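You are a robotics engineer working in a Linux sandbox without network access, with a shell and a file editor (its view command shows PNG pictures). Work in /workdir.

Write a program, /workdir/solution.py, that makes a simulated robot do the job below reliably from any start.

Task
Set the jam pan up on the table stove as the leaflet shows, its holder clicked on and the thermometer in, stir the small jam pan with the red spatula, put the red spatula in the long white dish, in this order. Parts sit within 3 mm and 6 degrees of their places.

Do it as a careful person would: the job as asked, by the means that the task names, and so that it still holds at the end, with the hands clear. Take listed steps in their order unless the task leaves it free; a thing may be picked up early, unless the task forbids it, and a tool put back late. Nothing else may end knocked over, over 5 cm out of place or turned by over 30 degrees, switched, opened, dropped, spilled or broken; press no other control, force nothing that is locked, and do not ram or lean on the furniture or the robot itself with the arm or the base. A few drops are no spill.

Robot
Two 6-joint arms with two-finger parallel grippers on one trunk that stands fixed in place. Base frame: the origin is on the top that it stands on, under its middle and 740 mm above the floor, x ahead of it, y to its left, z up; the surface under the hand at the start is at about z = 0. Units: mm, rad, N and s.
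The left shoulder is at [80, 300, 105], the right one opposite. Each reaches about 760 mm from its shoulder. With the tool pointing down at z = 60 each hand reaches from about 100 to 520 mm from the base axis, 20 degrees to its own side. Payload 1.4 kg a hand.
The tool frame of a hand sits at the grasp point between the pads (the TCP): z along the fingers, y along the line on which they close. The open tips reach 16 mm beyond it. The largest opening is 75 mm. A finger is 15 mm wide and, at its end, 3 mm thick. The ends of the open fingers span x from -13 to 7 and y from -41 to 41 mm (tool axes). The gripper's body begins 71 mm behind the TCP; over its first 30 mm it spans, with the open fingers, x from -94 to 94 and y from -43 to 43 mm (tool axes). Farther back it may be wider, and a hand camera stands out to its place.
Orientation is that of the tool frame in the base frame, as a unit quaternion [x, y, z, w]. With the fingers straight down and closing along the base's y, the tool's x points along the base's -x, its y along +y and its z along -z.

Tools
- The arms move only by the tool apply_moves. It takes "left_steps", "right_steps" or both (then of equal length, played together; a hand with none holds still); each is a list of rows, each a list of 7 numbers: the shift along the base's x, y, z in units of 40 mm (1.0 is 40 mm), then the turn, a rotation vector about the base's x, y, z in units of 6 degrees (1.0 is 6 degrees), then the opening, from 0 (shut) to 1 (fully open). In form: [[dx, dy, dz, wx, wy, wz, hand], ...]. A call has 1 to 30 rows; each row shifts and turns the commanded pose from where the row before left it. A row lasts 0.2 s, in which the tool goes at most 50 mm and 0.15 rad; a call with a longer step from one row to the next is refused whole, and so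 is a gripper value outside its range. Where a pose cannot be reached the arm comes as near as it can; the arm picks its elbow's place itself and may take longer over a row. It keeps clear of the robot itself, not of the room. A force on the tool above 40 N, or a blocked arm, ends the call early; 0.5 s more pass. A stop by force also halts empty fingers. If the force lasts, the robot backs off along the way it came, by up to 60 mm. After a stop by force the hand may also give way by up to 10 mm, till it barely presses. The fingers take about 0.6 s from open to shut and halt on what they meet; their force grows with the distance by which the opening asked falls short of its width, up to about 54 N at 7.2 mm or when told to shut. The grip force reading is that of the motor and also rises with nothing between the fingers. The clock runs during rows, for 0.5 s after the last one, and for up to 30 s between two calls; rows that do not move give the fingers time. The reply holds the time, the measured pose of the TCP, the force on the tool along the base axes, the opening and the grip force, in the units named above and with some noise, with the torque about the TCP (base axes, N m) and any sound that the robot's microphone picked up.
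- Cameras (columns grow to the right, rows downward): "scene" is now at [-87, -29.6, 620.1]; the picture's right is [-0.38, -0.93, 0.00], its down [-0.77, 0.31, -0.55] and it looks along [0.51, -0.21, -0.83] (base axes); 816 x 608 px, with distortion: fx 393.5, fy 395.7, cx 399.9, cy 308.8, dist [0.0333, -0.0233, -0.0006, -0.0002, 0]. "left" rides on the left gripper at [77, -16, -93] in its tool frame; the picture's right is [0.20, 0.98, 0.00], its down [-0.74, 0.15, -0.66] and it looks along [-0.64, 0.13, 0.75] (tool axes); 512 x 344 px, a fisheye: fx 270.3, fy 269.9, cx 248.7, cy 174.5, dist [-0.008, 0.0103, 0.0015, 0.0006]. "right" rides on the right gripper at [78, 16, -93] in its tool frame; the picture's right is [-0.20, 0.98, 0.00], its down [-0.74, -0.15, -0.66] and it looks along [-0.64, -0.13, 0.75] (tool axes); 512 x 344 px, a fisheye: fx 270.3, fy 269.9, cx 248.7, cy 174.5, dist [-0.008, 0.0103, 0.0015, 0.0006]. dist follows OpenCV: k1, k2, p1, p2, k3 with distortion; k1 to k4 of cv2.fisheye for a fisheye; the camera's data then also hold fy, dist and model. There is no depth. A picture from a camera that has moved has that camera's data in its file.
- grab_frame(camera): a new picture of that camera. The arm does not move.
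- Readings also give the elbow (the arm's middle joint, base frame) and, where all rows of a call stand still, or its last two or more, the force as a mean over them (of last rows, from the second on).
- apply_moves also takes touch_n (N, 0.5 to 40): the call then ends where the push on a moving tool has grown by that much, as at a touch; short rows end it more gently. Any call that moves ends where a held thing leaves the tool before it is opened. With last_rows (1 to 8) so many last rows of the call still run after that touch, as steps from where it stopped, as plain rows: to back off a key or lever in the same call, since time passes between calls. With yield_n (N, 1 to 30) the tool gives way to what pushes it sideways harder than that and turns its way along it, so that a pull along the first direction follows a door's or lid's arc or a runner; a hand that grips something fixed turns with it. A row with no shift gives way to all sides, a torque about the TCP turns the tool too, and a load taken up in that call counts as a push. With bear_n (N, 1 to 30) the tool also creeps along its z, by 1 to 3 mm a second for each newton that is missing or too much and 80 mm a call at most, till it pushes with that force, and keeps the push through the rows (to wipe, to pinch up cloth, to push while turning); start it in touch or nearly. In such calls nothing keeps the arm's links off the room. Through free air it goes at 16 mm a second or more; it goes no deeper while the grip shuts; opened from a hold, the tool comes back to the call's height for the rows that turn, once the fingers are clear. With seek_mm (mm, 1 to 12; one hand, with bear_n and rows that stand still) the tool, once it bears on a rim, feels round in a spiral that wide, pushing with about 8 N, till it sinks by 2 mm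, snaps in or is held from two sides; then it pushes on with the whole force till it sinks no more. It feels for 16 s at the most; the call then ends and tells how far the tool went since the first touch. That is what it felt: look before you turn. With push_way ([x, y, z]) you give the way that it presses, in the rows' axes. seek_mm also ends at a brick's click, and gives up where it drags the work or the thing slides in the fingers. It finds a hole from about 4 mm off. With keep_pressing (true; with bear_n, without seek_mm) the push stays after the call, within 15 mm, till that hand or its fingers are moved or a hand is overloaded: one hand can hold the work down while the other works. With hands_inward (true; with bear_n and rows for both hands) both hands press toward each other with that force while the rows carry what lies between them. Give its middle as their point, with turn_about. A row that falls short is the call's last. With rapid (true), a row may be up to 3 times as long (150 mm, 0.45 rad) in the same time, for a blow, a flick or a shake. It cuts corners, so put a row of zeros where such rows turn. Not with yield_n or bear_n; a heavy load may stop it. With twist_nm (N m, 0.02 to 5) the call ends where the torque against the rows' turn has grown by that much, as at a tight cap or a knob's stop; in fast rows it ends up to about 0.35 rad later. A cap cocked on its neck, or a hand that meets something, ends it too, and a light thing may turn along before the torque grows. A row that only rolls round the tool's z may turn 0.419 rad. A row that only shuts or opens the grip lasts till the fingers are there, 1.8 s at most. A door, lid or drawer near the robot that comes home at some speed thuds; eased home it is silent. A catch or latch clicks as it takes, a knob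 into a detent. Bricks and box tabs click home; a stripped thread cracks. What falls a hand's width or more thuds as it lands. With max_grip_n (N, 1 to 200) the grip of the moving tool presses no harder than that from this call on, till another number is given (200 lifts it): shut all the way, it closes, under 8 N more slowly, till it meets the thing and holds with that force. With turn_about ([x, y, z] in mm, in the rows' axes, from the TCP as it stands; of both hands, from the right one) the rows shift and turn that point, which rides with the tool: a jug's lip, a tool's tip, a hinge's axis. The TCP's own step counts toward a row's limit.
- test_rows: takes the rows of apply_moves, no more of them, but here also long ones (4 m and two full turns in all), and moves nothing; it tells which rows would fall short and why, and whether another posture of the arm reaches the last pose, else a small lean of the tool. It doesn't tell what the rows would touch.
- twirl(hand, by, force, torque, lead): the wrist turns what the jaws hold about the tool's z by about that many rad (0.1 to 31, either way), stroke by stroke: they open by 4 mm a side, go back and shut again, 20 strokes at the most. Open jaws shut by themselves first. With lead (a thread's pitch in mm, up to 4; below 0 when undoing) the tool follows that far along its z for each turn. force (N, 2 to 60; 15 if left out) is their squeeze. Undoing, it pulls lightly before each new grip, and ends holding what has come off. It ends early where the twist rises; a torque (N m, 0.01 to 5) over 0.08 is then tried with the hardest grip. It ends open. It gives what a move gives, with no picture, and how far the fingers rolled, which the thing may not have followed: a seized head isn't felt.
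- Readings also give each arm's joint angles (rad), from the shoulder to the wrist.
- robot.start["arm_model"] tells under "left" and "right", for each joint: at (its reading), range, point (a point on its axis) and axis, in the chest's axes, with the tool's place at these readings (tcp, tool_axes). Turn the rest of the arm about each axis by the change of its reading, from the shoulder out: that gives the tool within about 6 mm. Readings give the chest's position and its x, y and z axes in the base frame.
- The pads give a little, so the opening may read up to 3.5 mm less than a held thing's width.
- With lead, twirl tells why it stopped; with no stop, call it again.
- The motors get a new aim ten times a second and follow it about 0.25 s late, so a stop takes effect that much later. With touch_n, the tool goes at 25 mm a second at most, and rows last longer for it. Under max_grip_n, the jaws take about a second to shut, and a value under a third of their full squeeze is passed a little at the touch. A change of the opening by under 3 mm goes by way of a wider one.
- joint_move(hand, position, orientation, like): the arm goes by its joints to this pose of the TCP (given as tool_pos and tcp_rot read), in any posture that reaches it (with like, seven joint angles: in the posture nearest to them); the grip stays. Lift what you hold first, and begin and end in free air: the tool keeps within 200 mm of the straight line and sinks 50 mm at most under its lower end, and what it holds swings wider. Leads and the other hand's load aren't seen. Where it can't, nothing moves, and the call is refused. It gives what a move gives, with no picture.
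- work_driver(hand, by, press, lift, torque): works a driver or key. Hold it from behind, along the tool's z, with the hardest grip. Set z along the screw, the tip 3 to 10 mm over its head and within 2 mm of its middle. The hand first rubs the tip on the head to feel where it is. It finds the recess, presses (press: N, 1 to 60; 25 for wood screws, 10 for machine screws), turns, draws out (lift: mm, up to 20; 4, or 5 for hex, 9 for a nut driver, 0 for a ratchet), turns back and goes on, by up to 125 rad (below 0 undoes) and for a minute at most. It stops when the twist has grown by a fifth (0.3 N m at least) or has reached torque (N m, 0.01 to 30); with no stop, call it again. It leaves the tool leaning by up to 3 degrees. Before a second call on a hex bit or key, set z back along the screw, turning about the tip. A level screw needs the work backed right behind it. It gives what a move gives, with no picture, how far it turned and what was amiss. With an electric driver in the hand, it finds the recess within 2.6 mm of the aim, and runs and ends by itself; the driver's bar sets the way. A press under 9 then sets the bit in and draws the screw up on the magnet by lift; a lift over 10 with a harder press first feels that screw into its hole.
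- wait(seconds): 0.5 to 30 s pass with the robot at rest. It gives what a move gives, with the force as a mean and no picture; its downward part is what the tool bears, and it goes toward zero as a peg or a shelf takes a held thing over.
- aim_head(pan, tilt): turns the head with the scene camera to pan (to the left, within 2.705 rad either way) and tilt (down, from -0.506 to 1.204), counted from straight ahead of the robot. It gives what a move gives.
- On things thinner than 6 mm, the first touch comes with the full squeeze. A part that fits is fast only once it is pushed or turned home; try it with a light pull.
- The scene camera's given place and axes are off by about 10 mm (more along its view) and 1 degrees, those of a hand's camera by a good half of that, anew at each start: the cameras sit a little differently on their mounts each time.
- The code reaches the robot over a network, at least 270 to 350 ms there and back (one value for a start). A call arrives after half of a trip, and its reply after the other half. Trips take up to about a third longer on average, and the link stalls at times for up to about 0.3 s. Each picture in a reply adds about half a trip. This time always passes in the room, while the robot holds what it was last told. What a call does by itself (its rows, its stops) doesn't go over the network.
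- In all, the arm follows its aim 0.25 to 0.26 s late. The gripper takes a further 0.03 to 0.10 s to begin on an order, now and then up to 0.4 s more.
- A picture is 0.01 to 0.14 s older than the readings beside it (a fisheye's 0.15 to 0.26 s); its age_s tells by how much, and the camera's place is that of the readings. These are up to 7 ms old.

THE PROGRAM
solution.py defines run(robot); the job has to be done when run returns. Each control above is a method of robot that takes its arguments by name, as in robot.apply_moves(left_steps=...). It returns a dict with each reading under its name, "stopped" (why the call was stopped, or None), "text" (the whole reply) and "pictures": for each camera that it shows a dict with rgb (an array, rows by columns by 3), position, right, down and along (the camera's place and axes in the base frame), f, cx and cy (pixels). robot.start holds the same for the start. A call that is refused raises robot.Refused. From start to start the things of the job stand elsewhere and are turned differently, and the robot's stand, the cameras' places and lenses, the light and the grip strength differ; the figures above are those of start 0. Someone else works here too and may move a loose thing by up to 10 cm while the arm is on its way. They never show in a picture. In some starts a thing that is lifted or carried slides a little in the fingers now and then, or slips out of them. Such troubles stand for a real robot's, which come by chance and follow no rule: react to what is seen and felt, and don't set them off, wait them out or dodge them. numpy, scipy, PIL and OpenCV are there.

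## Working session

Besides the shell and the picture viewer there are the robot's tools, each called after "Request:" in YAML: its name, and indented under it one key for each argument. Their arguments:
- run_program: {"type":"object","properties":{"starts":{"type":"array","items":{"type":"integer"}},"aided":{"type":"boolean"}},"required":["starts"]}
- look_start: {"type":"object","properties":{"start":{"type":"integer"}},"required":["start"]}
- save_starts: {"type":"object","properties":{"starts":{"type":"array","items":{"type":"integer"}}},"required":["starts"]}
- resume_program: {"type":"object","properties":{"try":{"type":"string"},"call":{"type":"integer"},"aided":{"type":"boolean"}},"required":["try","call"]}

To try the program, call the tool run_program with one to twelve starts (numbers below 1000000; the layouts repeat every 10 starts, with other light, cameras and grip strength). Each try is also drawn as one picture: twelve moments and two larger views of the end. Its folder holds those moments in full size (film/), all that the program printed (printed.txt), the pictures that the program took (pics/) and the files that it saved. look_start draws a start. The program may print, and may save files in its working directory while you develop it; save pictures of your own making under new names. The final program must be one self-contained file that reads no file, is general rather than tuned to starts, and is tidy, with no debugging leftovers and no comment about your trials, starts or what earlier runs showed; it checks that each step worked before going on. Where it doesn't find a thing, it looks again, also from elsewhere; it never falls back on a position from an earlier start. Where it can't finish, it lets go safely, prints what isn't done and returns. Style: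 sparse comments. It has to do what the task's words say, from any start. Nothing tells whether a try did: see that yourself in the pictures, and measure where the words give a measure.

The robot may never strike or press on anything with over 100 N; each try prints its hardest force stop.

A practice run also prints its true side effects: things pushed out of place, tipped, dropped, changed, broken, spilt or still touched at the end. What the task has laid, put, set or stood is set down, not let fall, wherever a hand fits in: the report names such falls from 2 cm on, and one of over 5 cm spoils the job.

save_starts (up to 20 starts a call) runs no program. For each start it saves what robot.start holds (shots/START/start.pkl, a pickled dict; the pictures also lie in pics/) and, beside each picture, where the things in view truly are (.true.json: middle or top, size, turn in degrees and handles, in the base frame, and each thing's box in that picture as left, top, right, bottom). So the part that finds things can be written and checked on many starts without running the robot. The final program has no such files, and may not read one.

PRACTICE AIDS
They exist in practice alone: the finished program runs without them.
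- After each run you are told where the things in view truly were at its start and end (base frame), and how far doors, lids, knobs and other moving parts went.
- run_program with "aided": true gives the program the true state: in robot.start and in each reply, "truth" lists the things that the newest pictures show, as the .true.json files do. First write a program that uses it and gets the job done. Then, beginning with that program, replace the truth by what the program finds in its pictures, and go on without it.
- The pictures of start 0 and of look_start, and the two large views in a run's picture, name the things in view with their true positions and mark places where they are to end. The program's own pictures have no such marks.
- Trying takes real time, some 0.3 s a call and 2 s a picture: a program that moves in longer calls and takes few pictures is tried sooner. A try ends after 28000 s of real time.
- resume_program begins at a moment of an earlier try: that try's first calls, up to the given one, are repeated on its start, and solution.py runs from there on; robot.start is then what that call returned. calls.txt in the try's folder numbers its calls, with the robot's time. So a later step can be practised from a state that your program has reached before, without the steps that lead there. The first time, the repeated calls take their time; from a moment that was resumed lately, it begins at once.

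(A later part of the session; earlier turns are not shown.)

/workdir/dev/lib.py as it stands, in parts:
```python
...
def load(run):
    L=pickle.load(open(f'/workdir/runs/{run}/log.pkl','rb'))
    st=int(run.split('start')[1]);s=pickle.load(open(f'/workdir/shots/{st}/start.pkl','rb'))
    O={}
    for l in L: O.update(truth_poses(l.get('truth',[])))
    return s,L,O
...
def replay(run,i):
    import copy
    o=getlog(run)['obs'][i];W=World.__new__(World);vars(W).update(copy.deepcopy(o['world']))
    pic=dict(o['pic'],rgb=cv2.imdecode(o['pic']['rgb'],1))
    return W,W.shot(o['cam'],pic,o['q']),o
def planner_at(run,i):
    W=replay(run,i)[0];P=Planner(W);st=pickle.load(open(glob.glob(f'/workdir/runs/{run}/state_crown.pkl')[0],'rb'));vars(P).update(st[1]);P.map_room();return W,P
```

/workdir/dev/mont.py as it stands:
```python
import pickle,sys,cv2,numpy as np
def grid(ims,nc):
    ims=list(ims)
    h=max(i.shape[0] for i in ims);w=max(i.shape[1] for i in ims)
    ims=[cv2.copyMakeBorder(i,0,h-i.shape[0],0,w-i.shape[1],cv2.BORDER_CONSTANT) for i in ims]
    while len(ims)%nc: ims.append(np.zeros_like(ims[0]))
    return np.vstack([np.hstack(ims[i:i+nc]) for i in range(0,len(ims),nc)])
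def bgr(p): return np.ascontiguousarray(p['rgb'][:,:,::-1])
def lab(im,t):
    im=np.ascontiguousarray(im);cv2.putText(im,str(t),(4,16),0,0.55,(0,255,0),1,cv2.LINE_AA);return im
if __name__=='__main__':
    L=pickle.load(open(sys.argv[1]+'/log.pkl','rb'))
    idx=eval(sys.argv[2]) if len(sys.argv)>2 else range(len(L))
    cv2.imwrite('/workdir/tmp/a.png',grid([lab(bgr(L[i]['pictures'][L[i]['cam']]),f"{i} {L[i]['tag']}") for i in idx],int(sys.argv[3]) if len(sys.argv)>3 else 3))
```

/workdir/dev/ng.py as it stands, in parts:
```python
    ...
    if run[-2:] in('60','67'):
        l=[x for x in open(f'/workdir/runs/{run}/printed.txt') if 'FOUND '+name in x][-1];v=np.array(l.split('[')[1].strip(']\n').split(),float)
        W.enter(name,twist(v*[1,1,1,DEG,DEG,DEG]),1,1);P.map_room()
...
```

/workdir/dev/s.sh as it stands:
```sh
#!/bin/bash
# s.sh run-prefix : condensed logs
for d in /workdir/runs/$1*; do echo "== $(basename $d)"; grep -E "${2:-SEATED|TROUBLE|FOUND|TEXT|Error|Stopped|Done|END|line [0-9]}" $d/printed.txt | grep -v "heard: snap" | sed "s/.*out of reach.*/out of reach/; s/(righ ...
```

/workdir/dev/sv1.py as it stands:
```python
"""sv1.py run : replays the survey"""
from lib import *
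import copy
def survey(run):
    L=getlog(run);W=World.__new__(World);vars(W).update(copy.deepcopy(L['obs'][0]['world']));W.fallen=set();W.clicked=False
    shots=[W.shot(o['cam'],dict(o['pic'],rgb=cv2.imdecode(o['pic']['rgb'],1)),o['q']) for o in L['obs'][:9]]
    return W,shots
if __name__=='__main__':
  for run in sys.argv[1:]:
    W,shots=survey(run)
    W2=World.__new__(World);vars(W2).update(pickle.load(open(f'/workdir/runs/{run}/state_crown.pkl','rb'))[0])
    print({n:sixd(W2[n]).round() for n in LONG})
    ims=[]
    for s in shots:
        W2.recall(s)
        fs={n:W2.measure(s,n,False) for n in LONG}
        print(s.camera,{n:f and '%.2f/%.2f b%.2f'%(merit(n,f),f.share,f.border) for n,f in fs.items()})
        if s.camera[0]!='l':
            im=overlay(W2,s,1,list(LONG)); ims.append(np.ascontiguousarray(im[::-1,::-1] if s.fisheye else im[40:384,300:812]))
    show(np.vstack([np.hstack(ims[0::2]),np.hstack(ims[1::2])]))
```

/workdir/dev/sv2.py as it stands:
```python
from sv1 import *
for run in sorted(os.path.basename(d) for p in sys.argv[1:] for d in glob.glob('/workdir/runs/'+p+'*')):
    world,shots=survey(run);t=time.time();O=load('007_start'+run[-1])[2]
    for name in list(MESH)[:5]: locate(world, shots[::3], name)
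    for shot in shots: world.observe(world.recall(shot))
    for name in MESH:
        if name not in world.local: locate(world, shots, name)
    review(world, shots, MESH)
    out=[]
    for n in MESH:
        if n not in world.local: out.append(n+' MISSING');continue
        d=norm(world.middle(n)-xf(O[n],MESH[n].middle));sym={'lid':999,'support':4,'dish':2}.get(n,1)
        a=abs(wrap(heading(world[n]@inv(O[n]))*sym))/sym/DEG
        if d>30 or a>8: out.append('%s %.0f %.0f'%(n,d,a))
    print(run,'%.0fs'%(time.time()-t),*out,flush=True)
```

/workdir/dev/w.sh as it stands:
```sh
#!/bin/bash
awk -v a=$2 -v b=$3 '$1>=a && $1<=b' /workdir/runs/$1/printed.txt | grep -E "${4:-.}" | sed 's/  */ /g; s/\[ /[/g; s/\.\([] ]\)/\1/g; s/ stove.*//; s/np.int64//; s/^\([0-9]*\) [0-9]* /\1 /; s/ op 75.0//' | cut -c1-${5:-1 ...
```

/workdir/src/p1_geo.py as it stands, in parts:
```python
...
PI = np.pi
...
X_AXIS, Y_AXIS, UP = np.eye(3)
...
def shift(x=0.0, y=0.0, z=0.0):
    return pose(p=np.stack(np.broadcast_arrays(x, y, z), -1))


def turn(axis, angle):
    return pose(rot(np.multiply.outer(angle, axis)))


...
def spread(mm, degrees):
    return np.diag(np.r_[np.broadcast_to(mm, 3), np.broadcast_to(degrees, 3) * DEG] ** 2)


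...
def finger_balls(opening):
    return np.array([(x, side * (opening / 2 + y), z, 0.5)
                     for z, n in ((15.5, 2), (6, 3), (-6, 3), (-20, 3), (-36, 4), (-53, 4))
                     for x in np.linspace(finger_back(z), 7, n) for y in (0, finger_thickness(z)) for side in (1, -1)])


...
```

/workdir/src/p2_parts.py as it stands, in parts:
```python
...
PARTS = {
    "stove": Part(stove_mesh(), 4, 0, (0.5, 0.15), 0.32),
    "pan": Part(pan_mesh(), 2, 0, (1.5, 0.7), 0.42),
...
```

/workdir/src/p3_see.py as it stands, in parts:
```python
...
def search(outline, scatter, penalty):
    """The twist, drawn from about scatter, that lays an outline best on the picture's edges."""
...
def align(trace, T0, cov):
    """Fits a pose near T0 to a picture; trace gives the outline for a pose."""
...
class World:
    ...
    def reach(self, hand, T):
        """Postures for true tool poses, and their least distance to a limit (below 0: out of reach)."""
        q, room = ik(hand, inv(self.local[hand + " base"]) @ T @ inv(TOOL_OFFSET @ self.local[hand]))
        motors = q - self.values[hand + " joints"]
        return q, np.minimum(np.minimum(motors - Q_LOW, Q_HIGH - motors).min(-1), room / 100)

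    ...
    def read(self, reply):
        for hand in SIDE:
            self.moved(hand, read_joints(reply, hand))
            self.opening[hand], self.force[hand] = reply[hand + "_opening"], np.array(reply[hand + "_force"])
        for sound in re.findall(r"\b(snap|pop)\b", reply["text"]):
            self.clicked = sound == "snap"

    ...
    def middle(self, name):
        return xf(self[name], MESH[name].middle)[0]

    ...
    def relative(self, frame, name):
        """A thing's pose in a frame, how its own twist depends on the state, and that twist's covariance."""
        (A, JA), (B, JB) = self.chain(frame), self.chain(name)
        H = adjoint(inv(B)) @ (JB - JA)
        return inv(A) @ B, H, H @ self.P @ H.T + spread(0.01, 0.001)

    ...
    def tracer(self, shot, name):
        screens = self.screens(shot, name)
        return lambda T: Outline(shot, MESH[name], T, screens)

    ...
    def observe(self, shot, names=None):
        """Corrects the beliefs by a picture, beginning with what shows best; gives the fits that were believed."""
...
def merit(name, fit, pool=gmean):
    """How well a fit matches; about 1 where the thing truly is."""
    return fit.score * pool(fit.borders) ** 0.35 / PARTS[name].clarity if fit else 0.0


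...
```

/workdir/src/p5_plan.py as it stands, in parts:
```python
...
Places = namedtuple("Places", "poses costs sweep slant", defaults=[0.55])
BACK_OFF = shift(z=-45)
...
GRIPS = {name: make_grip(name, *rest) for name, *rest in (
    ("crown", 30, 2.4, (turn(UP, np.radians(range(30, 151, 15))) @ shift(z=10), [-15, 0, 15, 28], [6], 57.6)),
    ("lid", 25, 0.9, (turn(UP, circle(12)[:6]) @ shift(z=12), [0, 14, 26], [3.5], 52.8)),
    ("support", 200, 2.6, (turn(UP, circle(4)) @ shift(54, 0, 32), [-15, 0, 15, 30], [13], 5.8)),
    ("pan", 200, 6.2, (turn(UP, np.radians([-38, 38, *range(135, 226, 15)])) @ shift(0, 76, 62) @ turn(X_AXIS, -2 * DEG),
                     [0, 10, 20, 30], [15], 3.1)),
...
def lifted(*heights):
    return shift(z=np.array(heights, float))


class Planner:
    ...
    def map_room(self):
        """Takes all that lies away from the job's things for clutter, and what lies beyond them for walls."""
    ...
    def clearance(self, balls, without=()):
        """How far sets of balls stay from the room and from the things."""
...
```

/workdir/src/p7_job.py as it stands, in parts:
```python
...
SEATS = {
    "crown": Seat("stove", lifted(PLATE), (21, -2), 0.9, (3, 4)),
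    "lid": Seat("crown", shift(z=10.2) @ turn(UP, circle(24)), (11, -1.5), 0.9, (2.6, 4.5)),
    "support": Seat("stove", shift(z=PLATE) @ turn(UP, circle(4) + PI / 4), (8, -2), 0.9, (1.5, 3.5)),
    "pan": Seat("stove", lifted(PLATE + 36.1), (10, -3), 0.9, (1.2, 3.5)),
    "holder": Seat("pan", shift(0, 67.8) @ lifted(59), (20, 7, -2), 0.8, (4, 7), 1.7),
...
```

Request:
run_program:
  starts: [70,71,72,75,78,79]
  aided: true

```text
start 70: the program ran to its end; ended at 658 s after 432 calls; force stops 0; side effects: none; picture: runs/025_start70/film.png
truly, at the start (base frame, mm): table stove middle [329.0, -255.0, 36.0], turned 99.0 degrees; brass burner crown middle [354.0, -507.0, 18.0], turned -18.0 degrees; small burner lid middle [449.0, -503.0, 20.0], turned -178.0 degrees; pan support middle [218.0, 33.0, 32.0], turned -51.0 degrees; small jam pan middle [471.0, 72.0, 48.0], turned -91.0 degrees; sugar thermometer middle [368.0, -687.0, 28.0], turned -88.0 degrees; thermometer holder middle [246.0, -511.0, 40.0], turned -88.0 degrees; red spatula middle [358.0, -602.0, 28.0], turned -88.0 degrees; stove dish top [595.0, -630.0, 4.0], turned -90.0 degrees; blue t-shirt middle [354.0, 310.0, 32.0], its own corners (two of the hem, then the upper outer ends) [[350.0, 389.0, 1.0], [358.0, 317.0, 1.0], [256.0, 261.0, 1.0], [431.0, 365.0, 1.0]], the middle of its top edge [332.0, 226.0, 5.0], 20% lying open; tool board middle [367.0, -587.0, 20.0], turned -88.0 degrees; green jar cloth middle [628.0, 315.0, 15.0], its own corners [[594.0, 358.0, 3.0], [609.0, 224.0, 35.0], [683.0, 219.0, 10.0], [699.0, 363.0, 1.0]], 39% lying open; pan board middle [379.0, 49.0, 5.0], turned -91.0 degrees; checked tea towel middle [330.0, -828.0, 26.0],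 its own corners [[342.0, -760.0, 1.0], [235.0, -794.0, 1.0], [270.0, -888.0, 1.0], [355.0, -780.0, 38.0]], 21% lying open
truly, at the end (base frame, mm): table stove middle [329.0, -255.0, 36.0], turned 99.0 degrees; pan support middle [324.0, -255.0, 78.0], turned -81.0 degrees; small jam pan middle [320.0, -255.0, 130.0], turned 98.0 degrees; sugar thermometer middle [368.0, -687.0, 28.0], turned -88.0 degrees; thermometer holder middle [109.0, -396.0, 14.0], turned 23.0 degrees; red spatula middle [358.0, -602.0, 28.0], turned -88.0 degrees; stove dish top [595.0, -630.0, 4.0], turned -90.0 degrees; tool board middle [367.0, -587.0, 20.0], turned -88.0 degrees; pan board middle [379.0, 49.0, 5.0], turned -91.0 degrees; table stove leaflet middle [670.0, -255.0, 133.0], turned -90.0 degrees

start 71: the program ran to its end; ended at 973 s after 498 calls; force stops 0; side effects: none; picture: runs/025_start71/film.png
truly, at the start (base frame, mm): table stove middle [273.0, 44.0, 36.0], turned 166.0 degrees; brass burner crown middle [347.0, -210.0, 18.0], turned -17.0 degrees; small burner lid middle [442.0, -206.0, 20.0], turned -177.0 degrees; pan support middle [257.0, 362.0, 32.0], turned 128.0 degrees; small jam pan middle [481.0, 385.0, 48.0], turned -90.0 degrees; sugar thermometer middle [362.0, -390.0, 28.0], turned -87.0 degrees; thermometer holder middle [239.0, -215.0, 40.0], turned -87.0 degrees; red spatula middle [351.0, -305.0, 28.0], turned -87.0 degrees; stove dish top [595.0, -330.0, 4.0], turned -90.0 degrees; tool board middle [360.0, -290.0, 20.0], turned -87.0 degrees; pan board middle [390.0, 360.0, 5.0], turned -90.0 degrees; long white dish middle [595.0, -330.0, 8.0], turned -90.0 degrees; checked tea towel middle [330.0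, -528.0, 26.0], its own corners [[342.0, -460.0, 1.0], [235.0, -494.0, 1.0], [270.0, -588.0, 1.0], [355.0, -480.0, 38.0]], 21% lying open; blue t-shirt middle [354.0, 610.0, 32.0], its own corners (two of the hem, then the upper outer ends) [[350.0, 689.0, 1.0], [358.0, 617.0, 1.0], [256.0, 561.0, 1.0], [431.0, 665.0, 1.0]], the middle of its top edge [332.0, 526.0, 5.0], 20% lying open; table stove leaflet middle [670.0, 45.0, 133.0], turned -90.0 degrees; green jar cloth middle [628.0, 615.0, 15.0], its own corners [[594.0, 658.0, 3.0], [609.0, 524.0, 35.0], [683.0, 519.0, 10.0], [699.0, 663.0, 1.0]], 39% lying open
truly, at the end (base frame, mm): table stove middle [273.0, 44.0, 36.0], turned 166.0 degrees; pan support middle [273.0, 38.0, 78.0], turned 76.0 degrees; small jam pan middle [271.0, 34.0, 130.0], turned 166.0 degrees; sugar thermometer middle [256.0, -24.0, 199.0], turned -15.0 degrees; thermometer holder middle [256.0, -29.0, 167.0], turned 166.0 degrees; red spatula middle [596.0, -327.0, 9.0], turned -1.0 degrees; stove dish top [595.0, -330.0, 4.0], turned -90.0 degrees; tool board middle [360.0, -290.0, 20.0], turned -87.0 degrees; pan board middle [390.0, 360.0, 5.0], turned -90.0 degrees; gift board middle [455.0, 230.0, 765.0], turned 0.0 degrees; raspberry jam middle [372.0, 190.0, 808.0], turned 7.0 degrees

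start 72: the program ran to its end; ended at 1696 s after 757 calls; force stops 0; side effects: none; picture: runs/025_start72/film.png
truly, at the start (base frame, mm): table stove middle [310.0, -268.0, 36.0], turned 170.0 degrees; brass burner crown middle [361.0, -506.0, 18.0], turned -19.0 degrees; small burner lid middle [456.0, -505.0, 20.0], turned -179.0 degrees; pan support middle [229.0, 80.0, 32.0], turned -77.0 degrees; small jam pan middle [455.0, 82.0, 48.0], turned -92.0 degrees; sugar thermometer middle [371.0, -686.0, 28.0], turned -89.0 degrees; thermometer holder middle [253.0, -508.0, 40.0], turned -89.0 degrees; red spatula middle [363.0, -601.0, 28.0], turned -89.0 degrees; stove dish top [595.0, -630.0, 4.0], turned -90.0 degrees; blue t-shirt middle [354.0, 310.0, 32.0], its own corners (two of the hem, then the upper outer ends) [[350.0, 389.0, 1.0], [358.0, 317.0, 1.0], [256.0, 261.0, 1.0], [431.0, 365.0, 1.0]], the middle of its top edge [332.0, 226.0, 5.0], 20% lying open; green jar cloth middle [628.0, 315.0, 15.0], its own corners [[594.0, 358.0, 3.0], [609.0, 224.0, 35.0], [683.0, 219.0, 10.0], [699.0, 363.0, 1.0]], 39% lying open; pan board middle [363.0, 59.0, 5.0], turned -92.0 degrees; table stove leaflet middle [670.0, -255.0, 133.0], turned -90.0 degrees; tool board middle [372.0, -586.0, 20.0], turned -89.0 degrees; long white dish middle [595.0, -630.0, 8.0], turned -90.0 degrees
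truly, at the end (base frame, mm): table stove middle [310.0, -268.0, 36.0], turned 170.0 degrees; pan support middle [310.0, -273.0, 78.0], turned -100.0 degrees; small jam pan middle [308.0, -277.0, 130.0], turned 170.0 degrees; sugar thermometer middle [298.0, -335.0, 199.0], turned -10.0 degrees; thermometer holder middle [297.0, -340.0, 167.0], turned 171.0 degrees; red spatula middle [595.0, -619.0, 9.0], turned -180.0 degrees; stove dish top [595.0, -630.0, 4.0], turned -90.0 degrees; pan board middle [364.0, 60.0, 5.0], turned -92.0 degrees; blue t-shirt middle [354.0, 310.0, 32.0], its own corners (two of the hem, then the upper outer ends) [[350.0, 389.0, 1.0], [358.0, 317.0, 1.0], [256.0, 261.0, 1.0], [431.0, 365.0, 1.0]], the middle of its top edge [332.0, 226.0, 5.0], 20% lying open; tool board middle [372.0, -586.0, 20.0], turned -89.0 degrees; green jar cloth middle [628.0, 315.0, 15.0], its own corners [[594.0, 358.0, 3.0], [609.0, 224.0, 35.0], [683.0, 219.0, 10.0], [699.0, 363.0, 1.0]], 39% lying open; checked tea towel middle [330.0, -828.0, 26.0], its own corners [[342.0, -760.0, 1.0], [235.0, -794.0, 1.0], [270.0, -888.0, 1.0], [355.0, -780.0, 38.0]], 21% lying open; long white dish middle [595.0, -630.0, 8.0], turned -90.0 degrees

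start 75: the program ran to its end; ended at 1561 s after 846 calls; force stops 0; side effects: none; picture: runs/025_start75/film.png
truly, at the start (base frame, mm): table stove middle [274.0, 56.0, 36.0], turned 92.0 degrees; brass burner crown middle [346.0, -202.0, 18.0], turned -18.0 degrees; small burner lid middle [441.0, -198.0, 20.0], turned -178.0 degrees; pan support middle [301.0, 314.0, 32.0], turned -92.0 degrees; small jam pan middle [478.0, 377.0, 48.0], turned -92.0 degrees; sugar thermometer middle [360.0, -381.0, 28.0], turned -88.0 degrees; thermometer holder middle [238.0, -206.0, 40.0], turned -88.0 degrees; red spatula middle [349.0, -297.0, 28.0], turned -88.0 degrees; stove dish top [595.0, -330.0, 4.0], turned -90.0 degrees; tool board middle [359.0, -281.0, 20.0], turned -88.0 degrees; pan board middle [386.0, 354.0, 5.0], turned -92.0 degrees; long white dish middle [595.0, -330.0, 8.0], turned -90.0 degrees; checked tea towel middle [330.0, -528.0, 26.0], its own corners [[342.0, -460.0, 1.0], [235.0, -494.0, 1.0], [270.0, -588.0, 1.0], [355.0, -480.0, 38.0]], 21% lying open; blue t-shirt middle [354.0, 610.0, 32.0], its own corners (two of the hem, then the upper outer ends) [[350.0, 689.0, 1.0], [358.0, 617.0, 1.0], [256.0, 561.0, 1.0], [431.0, 665.0, 1.0]], the middle of its top edge [332.0, 526.0, 5.0], 20% lying open; table stove leaflet middle [670.0, 45.0, 133.0], turned -90.0 degrees; green jar cloth middle [628.0, 615.0, 15.0], its own corners [[594.0, 658.0, 3.0], [609.0, 524.0, 35.0], [683.0, 519.0, 10.0], [699.0, 663.0, 1.0]], 39% lying open
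truly, at the end (base frame, mm): table stove middle [274.0, 56.0, 36.0], turned 92.0 degrees; pan support middle [266.0, 58.0, 78.0], turned -178.0 degrees; small jam pan middle [264.0, 56.0, 130.0], turned 92.0 degrees; sugar thermometer middle [205.0, 54.0, 199.0], turned -87.0 degrees; thermometer holder middle [199.0, 54.0, 167.0], turned 93.0 degrees; red spatula middle [597.0, -328.0, 9.0], turned 0.0 degrees; stove dish top [595.0, -330.0, 4.0], turned -90.0 degrees; tool board middle [358.0, -278.0, 20.0], turned -88.0 degrees; pan board middle [386.0, 354.0, 5.0], turned -92.0 degrees

start 78: the program ran to its end; ended at 1218 s after 621 calls; force stops 0; side effects: none; picture: runs/025_start78/film.png
truly, at the start (base frame, mm): table stove middle [305.0, -264.0, 36.0], turned 15.0 degrees; brass burner crown middle [365.0, -495.0, 18.0], turned -20.0 degrees; small burner lid middle [460.0, -495.0, 20.0], turned 180.0 degrees; pan support middle [244.0, 44.0, 32.0], turned -110.0 degrees; small jam pan middle [454.0, 80.0, 48.0], turned -91.0 degrees; sugar thermometer middle [373.0, -675.0, 28.0], turned -90.0 degrees; thermometer holder middle [257.0, -495.0, 40.0], turned -90.0 degrees; red spatula middle [365.0, -590.0, 28.0], turned -90.0 degrees; stove dish top [595.0, -630.0, 4.0], turned -90.0 degrees; blue t-shirt middle [354.0, 310.0, 32.0], its own corners (two of the hem, then the upper outer ends) [[350.0, 389.0, 1.0], [358.0, 317.0, 1.0], [256.0, 261.0, 1.0], [431.0, 365.0, 1.0]], the middle of its top edge [332.0, 226.0, 5.0], 20% lying open; tool board middle [375.0, -575.0, 20.0], turned -90.0 degrees; green jar cloth middle [628.0, 315.0, 15.0], its own corners [[594.0, 358.0, 3.0], [609.0, 224.0, 35.0], [683.0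, 219.0, 10.0], [699.0, 363.0, 1.0]], 39% lying open; pan board middle [363.0, 57.0, 5.0], turned -91.0 degrees; checked tea towel middle [330.0, -828.0, 26.0], its own corners [[342.0, -760.0, 1.0], [235.0, -794.0, 1.0], [270.0, -888.0, 1.0], [355.0, -780.0, 38.0]], 21% lying open
truly, at the end (base frame, mm): table stove middle [305.0, -264.0, 36.0], turned 15.0 degrees; pan support middle [303.0, -261.0, 78.0], turned -164.0 degrees; small jam pan middle [303.0, -256.0, 130.0], turned 15.0 degrees; sugar thermometer middle [287.0, -200.0, 199.0], turned 13.0 degrees; thermometer holder middle [286.0, -194.0, 167.0], turned 14.0 degrees; red spatula middle [594.0, -628.0, 9.0], turned 179.0 degrees; stove dish top [595.0, -630.0, 4.0], turned -90.0 degrees; blue t-shirt middle [354.0, 310.0, 32.0], its own corners (two of the hem, then the upper outer ends) [[350.0, 389.0, 1.0], [358.0, 317.0, 1.0], [256.0, 261.0, 1.0], [431.0, 365.0, 1.0]], the middle of its top edge [332.0, 226.0, 5.0], 20% lying open; pan board middle [363.0, 57.0, 5.0], turned -91.0 degrees; green jar cloth middle [628.0, 315.0, 15.0], its own corners [[594.0, 358.0, 3.0], [609.0, 224.0, 35.0], [683.0, 219.0, 10.0], [699.0, 363.0, 1.0]], 39% lying open

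start 79: the program ran to its end; ended at 1185 s after 739 calls; force stops 0; side effects: none; picture: runs/025_start79/film.png
truly, at the start (base frame, mm): table stove middle [376.0, -256.0, 36.0], turned -97.0 degrees; brass burner crown middle [365.0, -495.0, 18.0], turned -20.0 degrees; small burner lid middle [460.0, -495.0, 20.0], turned 180.0 degrees; pan support middle [241.0, 77.0, 32.0], turned -157.0 degrees; small jam pan middle [468.0, 75.0, 48.0], turned -91.0 degrees; sugar thermometer middle [373.0, -675.0, 28.0], turned -90.0 degrees; thermometer holder middle [257.0, -495.0, 40.0], turned -90.0 degrees; red spatula middle [365.0, -590.0, 28.0], turned -90.0 degrees; stove dish top [595.0, -630.0, 4.0], turned -90.0 degrees; blue t-shirt middle [353.0, 310.0, 32.0], its own corners (two of the hem, then the upper outer ends) [[350.0, 389.0, 1.0], [358.0, 317.0, 1.0], [256.0, 261.0, 1.0], [431.0, 365.0, 1.0]], the middle of its top edge [332.0, 226.0, 5.0], 20% lying open; green jar cloth middle [628.0, 315.0, 15.0], its own corners [[594.0, 358.0, 3.0], [609.0, 224.0, 35.0], [683.0, 219.0, 10.0], [699.0, 363.0, 1.0]], 39% lying open; pan board middle [376.0, 51.0, 5.0], turned -91.0 degrees; table stove leaflet middle [670.0, -227.0, 133.0], turned -89.0 degrees; tool board middle [375.0, -575.0, 20.0], turned -90.0 degrees; long white dish middle [595.0, -630.0, 8.0], turned -90.0 degrees
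truly, at the end (base frame, mm): table stove middle [376.0, -256.0, 36.0], turned -97.0 degrees; brass burner crown middle [381.0, -257.0, 64.0], turned -97.0 degrees; pan support middle [383.0, -256.0, 78.0], turned 174.0 degrees; small jam pan middle [388.0, -258.0, 130.0], turned -96.0 degrees; sugar thermometer middle [373.0, -675.0, 28.0], turned -90.0 degrees; thermometer holder middle [354.0, -489.0, 25.0], turned 75.0 degrees; red spatula middle [365.0, -590.0, 29.0], turned -90.0 degrees; stove dish top [595.0, -630.0, 4.0], turned -90.0 degrees; tool board middle [375.0, -575.0, 20.0], turned -90.0 degrees; long white dish middle [595.0, -630.0, 8.0], turned -90.0 degrees; table stove leaflet middle [670.0, -227.0, 133.0], turned -89.0 degrees; pan board middle [376.0, 51.0, 5.0], turned -91.0 degrees; checked tea towel middle [330.0, -828.0, 26.0], its own corners [[342.0, -760.0, 1.0], [235.0, -794.0, 1.0], [270.0, -888.0, 1.0], [355.0, -780.0, 38.0]], 21% lying open
```

```bash
cd /workdir; dev/s.sh 025 "SEATED.*False|TROUBLE|FOUND\?|TEXT|Error|Stopped|line [0-9]|'rest'" | sed 's/TROUBLE INJECTED/DROP/; s/PLAN //; s/TROUBLE //' | cut -c1-110
```

```text
== 025_start70
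57 DROP lid
65 FOUND? [444 -499 14] tilt 1 TRUE [450, -504, 20] -178.0 0 [12, 28] cpu 2
161 pan ('rest', 'left', (15))
220 DROP holder
233 FOUND? [105 -393 9] tilt 91 TRUE [109, -396, 14] 23.0 90 [0, 28] cpu 11
out of reach
282 the right hand does not get to its aim
out of reach
284 the right arm falls short of its aim
out of reach
286 the right arm falls short of its aim
out of reach
288 the right arm falls short of its aim
out of reach
336 the right hand does not get to its aim
out of reach
384 the right hand does not get to its aim
out of reach
Stopped because the right hand does not get to its aim.
== 025_start71
17 the crown cannot be brought to its place with any grasp
27 FOUND? [351 -209 12] tilt 1 TRUE [347, -210, 18] -17.0 0 [10, 26] cpu 10
66 DROP lid
74 FOUND? [447 -205 12] tilt 1 TRUE [443, -206, 20] -177.0 0 [12, 28] cpu 2
165 DROP holder
173 FOUND? [241 -211 33] tilt 7 TRUE [238, -213, 39] -87.0 7 [21, 57] cpu 6
182 holder ('rest', 'right', (261))
248 DROP thermometer
256 FOUND? [380 -397 20] tilt 90 TRUE [376, -397, 28] -92.0 90 [22, 34] cpu 5
358 the thermometer does not go down into its place
429 DROP spatula
447 FOUND? [357 -303 24] tilt 90 TRUE [354, -305, 28] -88.0 91 [22, 35] cpu 20
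== 025_start72
47 the thermometer is nowhere to be seen
105 DROP lid
113 FOUND? [449 -503 11] tilt 1 TRUE [457, -505, 20] -180.0 0 [12, 28] cpu 3
124 TEXT stopped in row 9 SLIP
124 the right arm stopped in row 9 SLIP
142 FOUND? [418 -431 1] tilt 10 TRUE [427, -432, 9] -165.0 11 [-5, 23] cpu 11
223 the pan has moved between the fingers
279 DROP holder
out of reach
316 FOUND? [250 -423 84] tilt 4 TRUE [345, -424, 15] -104.0 166 [-4, 34] cpu 68
316 the right arm falls short of its aim
351 FOUND? [336 -422 13] tilt 14 TRUE [345, -424, 15] -104.0 166 [-4, 34] cpu 68
362 holder ('rest', 'right', (261))
364 TEXT stopped in row 17 SLIP
364 the right arm stopped in row 17 SLIP
382 FOUND? [305 -418 8] tilt 92 TRUE [315, -419, 14] -75.0 90 [0, 28] cpu 19
392 holder ('rest', 'right', (175))
414 holder ('rest', 'right', (195))
472 pan False [1.4 -1.3 0 ] [-0 -0 -0.3] TRUE [0.6 -1 ] yaw 0 tilt 0 z [92, 167]
531 DROP thermometer
539 FOUND? [367 -689 15] tilt 89 TRUE [371, -685, 28] -91.0 90 [22, 34] cpu 3
634 DROP spatula
658 FOUND? [360 -604 21] tilt 91 TRUE [367, -603, 28] -90.0 91 [22, 35] cpu 26
== 025_start75
17 the crown cannot be brought to its place with any grasp
32 FOUND? [352 -198 13] tilt 1 TRUE [346, -202, 18] -18.0 0 [10, 26] cpu 17
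66 DROP lid
74 FOUND? [447 -196 13] tilt 1 TRUE [439, -198, 20] -178.0 0 [12, 28] cpu 2
138 TEXT stopped in row 10 SLIP
138 the left arm stopped in row 10 SLIP
161 FOUND? [472 370 43] tilt 1 TRUE [470, 369, 48] -98.0 0 [10, 85] cpu 39
256 the pan does not go down into its place
321 DROP holder
339 FOUND? [335 -92 8] tilt 91 TRUE [327, -93, 14] 164.0 90 [0, 28] cpu 20
355 holder ('rest', 'right', (250))
376 holder ('rest', 'right', (235))
436 holder ('rest', 'left', (120))
544 DROP thermometer
552 FOUND? [368 -380 15] tilt 89 TRUE [356, -379, 28] -88.0 90 [22, 34] cpu 5
689 the thermometer does not go down into its place
734 DROP spatula
753 FOUND? [360 -287 23] tilt 90 TRUE [352, -290, 28] -87.0 91 [22, 35] cpu 20
== 025_start78
55 DROP lid
63 FOUND? [436 -455 11] tilt 1 TRUE [426, -464, 18] 180.0 0 [10, 26] cpu 2
112 the right hand has lost its load
113 TEXT stopped in row 1 SLIP
120 FOUND? [254 51 25] tilt 1 TRUE [246, 45, 32] -110.0 0 [10, 53] cpu 3
169 pan ('rest', 'left', (24))
237 DROP holder
245 FOUND? [365 -494 19] tilt 90 TRUE [353, -503, 24] -69.0 90 [10, 38] cpu 5
256 holder ('rest', 'right', (206))
308 the holder is not where it was
327 the left hand does not get to its aim
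370 pan False [-1.7 -8.4 -0 ] [-0 -0 3.6] TRUE [-2.2 -9.6] yaw 4 tilt 0 z [92, 167]
425 DROP thermometer
433 FOUND? [390 -669 16] tilt 90 TRUE [374, -675, 28] -89.0 90 [22, 34] cpu 4
510 DROP spatula
531 FOUND? [384 -581 22] tilt 90 TRUE [371, -589, 28] -90.0 91 [22, 35] cpu 22
== 025_start79
33 FOUND? [373 -671 20] tilt 91 TRUE [373, -675, 28] -90.0 90 [22, 34] cpu 15
69 DROP lid
77 FOUND? [461 -488 11] tilt 1 TRUE [461, -495, 20] 180.0 0 [12, 28] cpu 2
170 DROP holder
178 FOUND? [291 -411 8] tilt 94 TRUE [293, -412, 16] -7.0 90 [-7, 38] cpu 5
188 holder ('rest', 'right', (97))
211 holder ('rest', 'left', (203))
305 the holder does not go down into its place
376 the holder does not go down into its place
445 the holder does not go down into its place
516 the holder does not go down into its place
587 the holder does not go down into its place
659 the holder does not go down into its place
Stopped because the holder does not go down into its place.
```

```bash
cd /workdir/dev && cat > ng2.py <<'EOF'
from lib import *
for run in ('025_start71','025_start75'):
    W,P=planner_at(run,8);st=pickle.load(open(f'/workdir/runs/{run}/state_crown.pkl','rb'));vars(W).update(st[0]);P.map_room();name='crown';s=SEATS[name];g=GRIPS[name]
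    goal=Places(W[s.base]@s.poses,0,lifted(0,31));hand='right'
    R=[]
    for T in (W[name],goal.poses[0]):
        tools=T@g.grasps
        q,m=W.reach(hand,np.stack([tools@BACK_OFF,tools,shift(z=30)@tools],1));m=m.min(1)
        balls=W.balls(hand,q,finger_balls(g.opening))[:,:,3:]
        G=P.clearance(balls[...,None,:],[name]);R.append((m,G.min((1,2)),[b.reshape(-1,4)[x.argmin()] for b,x in zip(balls,G)]))
    sc=np.min([R[0][0]*100,R[1][0]*100,R[0][1],R[1][1]],0);print(run,W.middle('crown'),W.middle('stove'))
    for i in np.argsort(-sc)[:3]: print('  k',i,*['m %.2f gap %.1f %s'%(r[0][i],r[1][i],r[2][i]) for r in R])
EOF
python ng2.py; cd ..; dev/w.sh 025_start79 178 260 "PLAN|see|grip" 60 | awk '{printf "%s | ", $0} END{print ""}' | sed 's/see#/#/g; s/holde //g'; dev/w.sh 025_start71 262 315 "PLAN|see|grip|steer" 100 | head -40
```

```text
178 #74 scene -- | 178 #74 left 0.85/0.98 d1.6 | 178 #74 right 1.47/1.00 d0.6 | 178 PLAN holder ('take', 'right', (85)) | 180 #75 right 1.36/1.00 d4.9 | 182 #76 right 1.30/1.00 d0.4 | 185 #77 right 1.36/1.00 d1.2 | 186 grip right (0, 200) 27.2 58.8 | 188 #78 right 1.16/0.94 d1.7 | 188 PLAN holder ('rest', 'right', (97)) | 191 #79 right 0.75/0.95 d0.8 | 193 #80 right 0.73/0.95 d0.2 | 195 #81 right 0.73/0.95 d0.2 | 196 grip right (47.2,) 47.2 0.1 | 198 #82 right -- | 198 PLAN holder ('take', 'left', (67)) | 201 #83 left 1.17/1.00 d2.7 | 203 #84 left 1.03/1.00 d0.5 | 208 #85 left 0.70/1.00 d1.0 | 209 grip left (0, 200) 35.2 58.4 | 211 #86 left 0.80/0.98 d0.8 | 211 PLAN holder ('rest', 'left', (203)) | 214 #87 left 1.12/0.99 d0.5 | 216 #88 left 1.10/0.99 d0.2 | 218 #89 left 1.09/0.99 d0.1 | 219 grip left (55.2,) 55.2 0.1 | 221 #90 left -- | 221 PLAN holder ('take', 'right', (5)) | 224 #91 right 0.91/1.00 d7.4 | 226 #92 right 0.58/1.00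 d0.7 | 230 #93 right 0.47/1.00 d1.7 | 232 #94 right 0.50/1.00 d0.7 | 233 grip right (0, 200) 35.2 59.2 | 235 #95 right 0.76/1.00 d6.0 | 235 PLAN holder ('finish', 'right', (0)) | 237 #96 scene 0.42/0.25 d0.2 pan 0.88/0.88 d0.2 | 239 #97 left 0.81/0.86 d1.1 pan 0.92/0.83 d0.9 | 240 #98 right 0.89/0.99 d0.9 pan 1.42/0.46 d1.0 | 242 #99 left 0.63/0.62 d0.5 pan 0.80/0.95 d0.7 | 243 #100 right 0.89/0.99 d0.2 pan 1.42/0.46 d0.2 | 247 #101 left pan 0.79/0.95 d1.1 0.58/0.63 d1.1 | 248 #102 right pan 1.51/0.43 d0.8 0.92/0.99 d0.2 | 250 #103 left pan 0.81/0.95 d0.4 0.55/0.62 d0.4 | 251 #104 right pan 1.41/0.41 d0.4 0.93/0.99 d0.3 | 255 #105 left pan 0.82/0.95 d0.3 0.55/0.65 d0.9 | 256 #106 right pan 1.45/0.42 d0.7 0.90/0.99 d0.1 | 258 #107 left pan 0.80/0.94 d0.1 0.68/0.64 d0.2 | 259 #108 right pan 1.52/0.42 d0.4 0.92/0.99 d0.2 | 
262 see#111 right therm 1.19/0.98 d0.4
262 steer 2 calls [0.7 -0.6 -0.2 -0 0.3 -0 ]
263 grip right (0, 25) 27.5 20.2
265 see#112 right therm 1.15/0.74 d2.1
265 PLAN thermometer ('pass', 'right', (313))
269 see#113 left therm 1.06/0.54 d0.7
272 see#114 left therm 0.83/0.53 d1.7
274 see#115 left therm 0.99/0.58 d1.0
274 steer 5 calls [-0.4 -0.7 0 -0.1 -0.1 0 ]
278 see#116 left therm 0.98/0.59 d0.9
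278 steer 4 calls [-0.1 -0.2 -0 0.3 -0.2 -0 ]
279 grip left (0, 25) 11.3 22.0
280 grip right (47.3,) 47.3 0.0
282 see#117 left therm 1.10/0.36 d1.6
282 PLAN thermometer ('finish', 'left', (1))
285 see#118 scene therm -- holde --
287 see#119 left therm 0.72/0.37 d1.2 holde --
288 see#120 right therm 0.80/0.82 d2.1 holde 0.99/0.83 d2.1
290 see#121 left therm 0.63/0.36 d0.2 holde --
291 see#122 right therm 0.73/0.57 d0.8 holde 0.93/0.85 d0.7
295 see#123 left holde -- therm 0.63/0.36 d0.1
296 see#124 right holde 0.91/0.82 d0.5 therm 0.69/0.61 d0.5
296 steer 5 calls [-0.5 -0.6 0.4 0 -0.1 -0 ]
298 see#125 left holde -- therm 0.65/0.36 d1.5
299 see#126 right holde 1.02/0.69 d0.1 therm 0.65/0.65 d4.0
302 see#127 left holde -- therm 0.69/0.37 d0.8
303 see#128 right holde 0.98/0.83 d0.3 therm 0.71/0.60 d1.5
306 see#129 left holde -- therm 0.60/0.37 d0.4
307 see#130 right holde 0.93/0.83 d0.1 therm 0.71/0.59 d0.5
307 steer 7 calls [-0 -0.5 0.3 -0 -0.2 0 ]
309 see#131 left holde -- therm 0.54/0.37 d1.4
310 see#132 right holde 0.91/0.76 d0.2 therm 0.63/0.64 d4.7
314 see#133 left holde -- therm 0.65/0.36 d0.6
315 see#134 right holde 0.91/0.80 d0.2 therm 0.64/0.60 d0.6
315 steer 4 calls [0.2 0 -0.6 0.3 -0.4 -0.3]Traceback (most recent call last):
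  File "/workdir/dev/ng2.py", line 3, in <module>
    W,P=planner_at(run,8);st=pickle.load(open(f'/workdir/runs/{run}/state_crown.pkl','rb'));vars(W).update(st[0]);P.map_room();name='crown';s=SEATS[name];g=GRIPS[name]
        ~~~~~~~~~~^^^^^^^
  File "/workdir/dev/lib.py", line 53, in planner_at
    W=replay(run,i)[0];P=Planner(W);st=pickle.load(open(glob.glob(f'/workdir/runs/{run}/state_crown.pkl')[0],'rb'));vars(P).update(st[1]);P.map_room();return W,P
                                                                                                                                          ~~~~~~~~~~^^
  File "/workdir/src/p5_plan.py", line 118, in map_room
    spots, dish = np.concatenate(spots), np.full(3, np.inf)
                  ~~~~~~~~~~~~~~^^^^^^^
ValueError: need at least one array to concatenate
```

```bash
cd /workdir/dev && sed -i 's/planner_at(run,8)/planner_at(run,10)/' ng2.py && python ng2.py; cat z.py | head -20; python z.py 025_start79/81 82 85 86 89 90 91 93 95 98 025_start71/124 126 128 130 132 134
```

```text
025_start71 [ 349.94 -208.56   13.87] [278.82  45.93  33.76]
  k 65 m 0.16 gap -1.0 [ 318.02 -233.61    9.56    0.5 ] m 0.06 gap 3.2 [251.84   8.58  51.94   0.5 ]
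  k 57 m 0.35 gap -1.1 [ 312.7  -224.52    9.51    0.5 ] m 0.09 gap 3.2 [244.59  16.23  51.91   0.5 ]
  k 69 m 0.33 gap -1.2 [ 314.48 -229.84    9.42    0.5 ] m 0.02 gap 3.2 [302.68  71.3   52.24   0.5 ]
025_start75 [ 353.1  -198.59   13.84] [282.04  59.07  33.73]
  k 17 m 0.32 gap -1.3 [ 318.81 -176.43    9.27    0.5 ] m 0.01 gap 3.0 [302.18  90.61  51.97   0.5 ]
  k 25 m 0.32 gap -1.3 [ 314.16 -186.05    9.27    0.5 ] m 0.04 gap 3.0 [293.06  96.36  51.9    0.5 ]
  k 16 m 0.01 gap -2.0 [ 326.25 -169.11    8.6     0.5 ] m 0.03 gap 2.3 [292.96  95.43  51.21   0.5 ]
"""z.py run name scale i i i : raw close-ups round a thing (i suffixed with o: overlay)"""
from lib import *
run,n,k=sys.argv[1:4];ims=[]
for a in sys.argv[4:]:
    r,a=a.split('/') if '/' in a else (run,a)
    W,sh,o=replay(r,int(a.rstrip('o')));T=W.relative(sh.camera,n)[0]
    ims.append(label(closeup(sh,T,W.tracer(sh,n)(T) if 'o' in a else None,MESH[n].middle,MESH[n].radius*float(k),400),a))
while len(ims)%3 and len(ims)>3: ims.append(0*ims[0])
show(np.vstack([np.hstack(ims[i:i+3]) for i in range(0,len(ims),3)]))Traceback (most recent call last):
  File "/workdir/dev/z.py", line 6, in <module>
    W,sh,o=replay(r,int(a.rstrip('o')));T=W.relative(sh.camera,n)[0]
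           ~~~~~~^^^^^^^^^^^^^^^^^^^^^^
  File "/workdir/dev/lib.py", line 49, in replay
    o=getlog(run)['obs'][i];W=World.__new__(World);vars(W).update(copy.deepcopy(o['world']))
      ~~~~~~^^^^^
  File "/workdir/dev/lib.py", line 44, in getlog
    run=glob.glob(f'/workdir/runs/{run}*')[0] if not os.path.exists(f'/workdir/runs/{run}') else f'/workdir/runs/{run}'
        ~~~~~~~~~~~~~~~~~~~~~~~~~~~~~~~~~~^^^
IndexError: list index out of range
```

View /workdir/tmp/a.png

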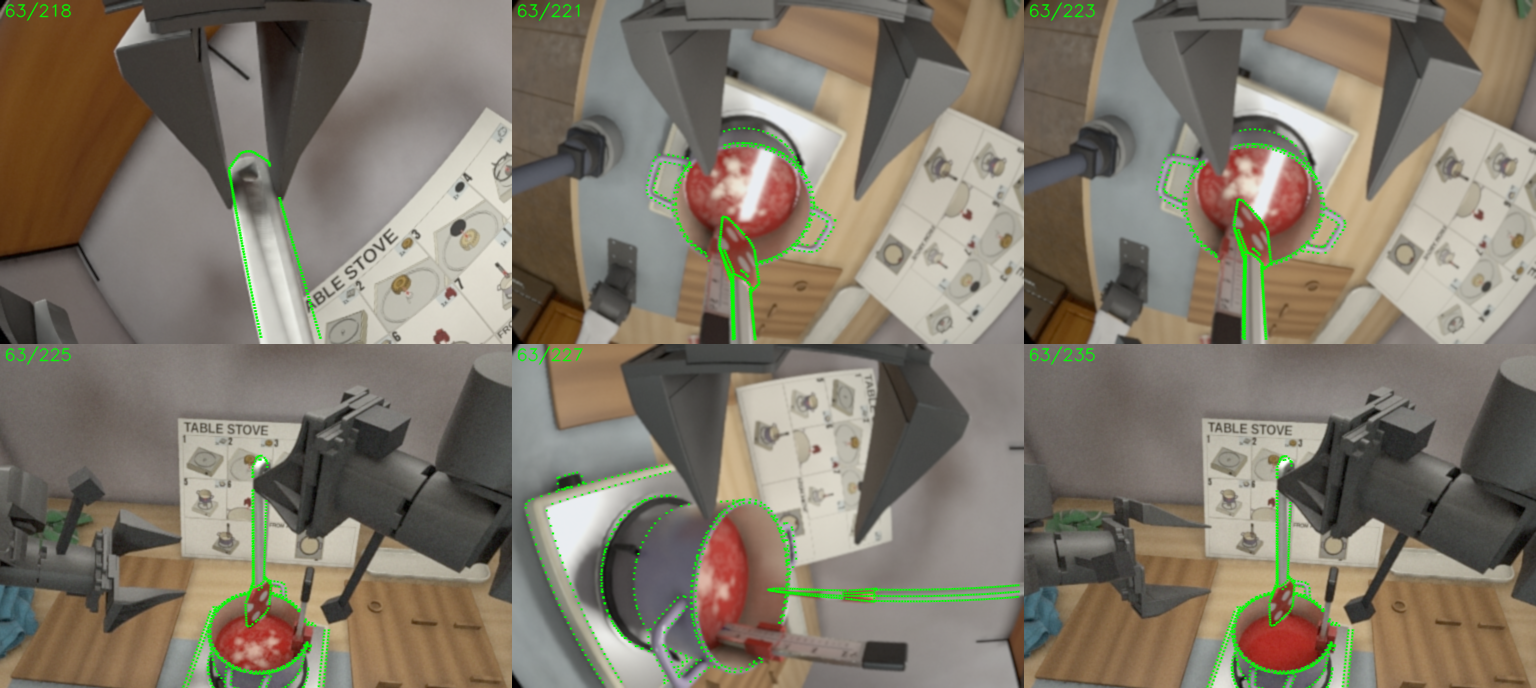

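```bash
cd /workdir/dev && sed -i 's/"stove": Part(stove_mesh(), 4, 0,/"stove": Part(stove_mesh(), 4, 10,/' ../src/p2_parts.py && sed -i 's/MESH\[n\].radius\*float(k),400)/MESH[n].radius*float(k),300)/; s/len(ims)%3 and len(ims)>3/len(ims)%5 and len(ims)>5/; s/ims\[i:i+3\]) for i in range(0,len(ims),3)/ims[i:i+5]) for i in range(0,len(ims),5)/' z.py && python z.py 025_start79 holder 2 81o 82o 85o 86o 89o 90o 91o 93o 95o 98o 025_start71/124 025_start71/126 025_start71/130 025_start71/132 025_start71/134 && (python sv2.py 025 024 021 020 > o1 2>&1 &)
```

```text
(no output)
```

View /workdir/tmp/a.png

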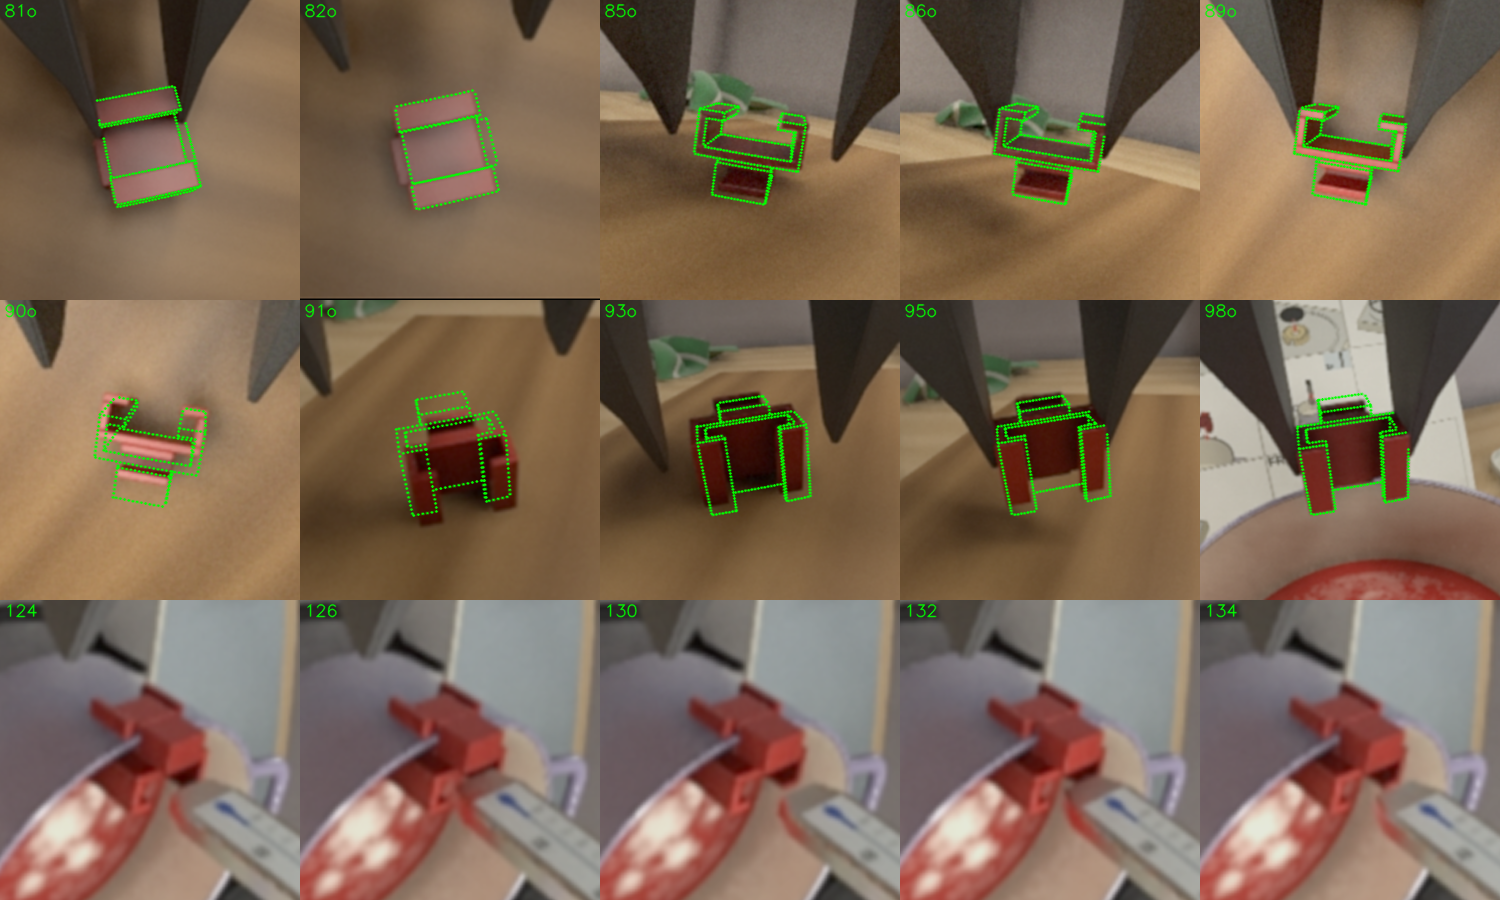

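```bash
cd /workdir/dev && cat > fl.py <<'EOF'
from lib import *
FLIP=shift(z=28.4)@turn(Y_AXIS,PI)
for run in sys.argv[1:]:
    txt=open(glob.glob(f'/workdir/runs/{run}/printed.txt')[0]).read();txt=txt[txt.index('INJECTED holder'):]
    out=[]
    for l in txt.split('\n'):
        if 'PLAN' in l: out.append('|'+l.split("'")[1][0])
        if 'FOUND ' in l: out.append('F')
        if 'snap' in l or len(out)>48: break
        m=re.search(r'see#(\d+) (\w+) .*holde \d',l)
        if m:
            W,sh,o=replay(run,int(m[1]))
            if not out or out[-1]=='?': out.append('?');continue
            if 'holder' not in W.observe(sh,['holder']): continue
            T=W.relative(sh.camera,'holder')[0];tr=W.tracer(sh,'holder')
            a,b=(align(tr,T@F,spread(1.5,2)) for F in (np.eye(4),FLIP))
            if a and b: out.append('%.0f'%(100*(merit('holder',b)-merit('holder',a))))
    print(run,*out)
EOF
python fl.py 025_start79 025_start78 025_start75 024_start67 024_start63 025_start71
```

```text
025_start79 ? ? F |t -2 9 7 13 |r 6 6 5 |t 8 4 11 16 |r 18 18 18 |t -13 -4 -2 -0 -1 |f 24 4 6 5 7 3 9 5 8 4 7 4 8 6 8 5 8 9 7 7 7
025_start78 ? ? F |t -37 -40 -32 -41 |r -36 -35 -33 -28 |t -24 -14 -16 |f -4 -27 -2 -31 |f -4 -16 -5 1 -3 -1 -6 -6 -4 4 -8 3
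025_start75 ? ? ? ? ? F |t -12 -11 -17 -35 |r -36 -32 -22 -10 |t -17 -12 -15 -27 |r -30 -30 -19 -9 |t -9 -4 -3 -3 -2 -4 -1 0 -2 -3 -0 |r -1 -1 -0 -1 -33 |t -31 -34 -33 -33
024_start67 ? ? F |t -15 -19 -9 -15 |r -7 -10 -7 -15 |t -8 -6 -9 -7 |r -7 -4 -0 -7 |t -14 -12 4 4 |r -3 -3 -3 -9 |t -42 -45 -42 -38 |f -7 -10 -12 2 -10 -1 -18 4 -19 1
024_start63 ? ? F |t -38 -42 -42 -42 -30 |r -35 -37 -32 -38 |t -46 -24 -10 -18 |f 2 -30 -5 -22 -4 -37 -17 -32 5 -43 6 -46
025_start71 ? ? ? F |t -23 -20 -18 -18 |r -28 -29 -27 -32 |t -22 -9 -1 -7 |f -30 -5 -33 -4 -3 -4 -34 -4 -23
```

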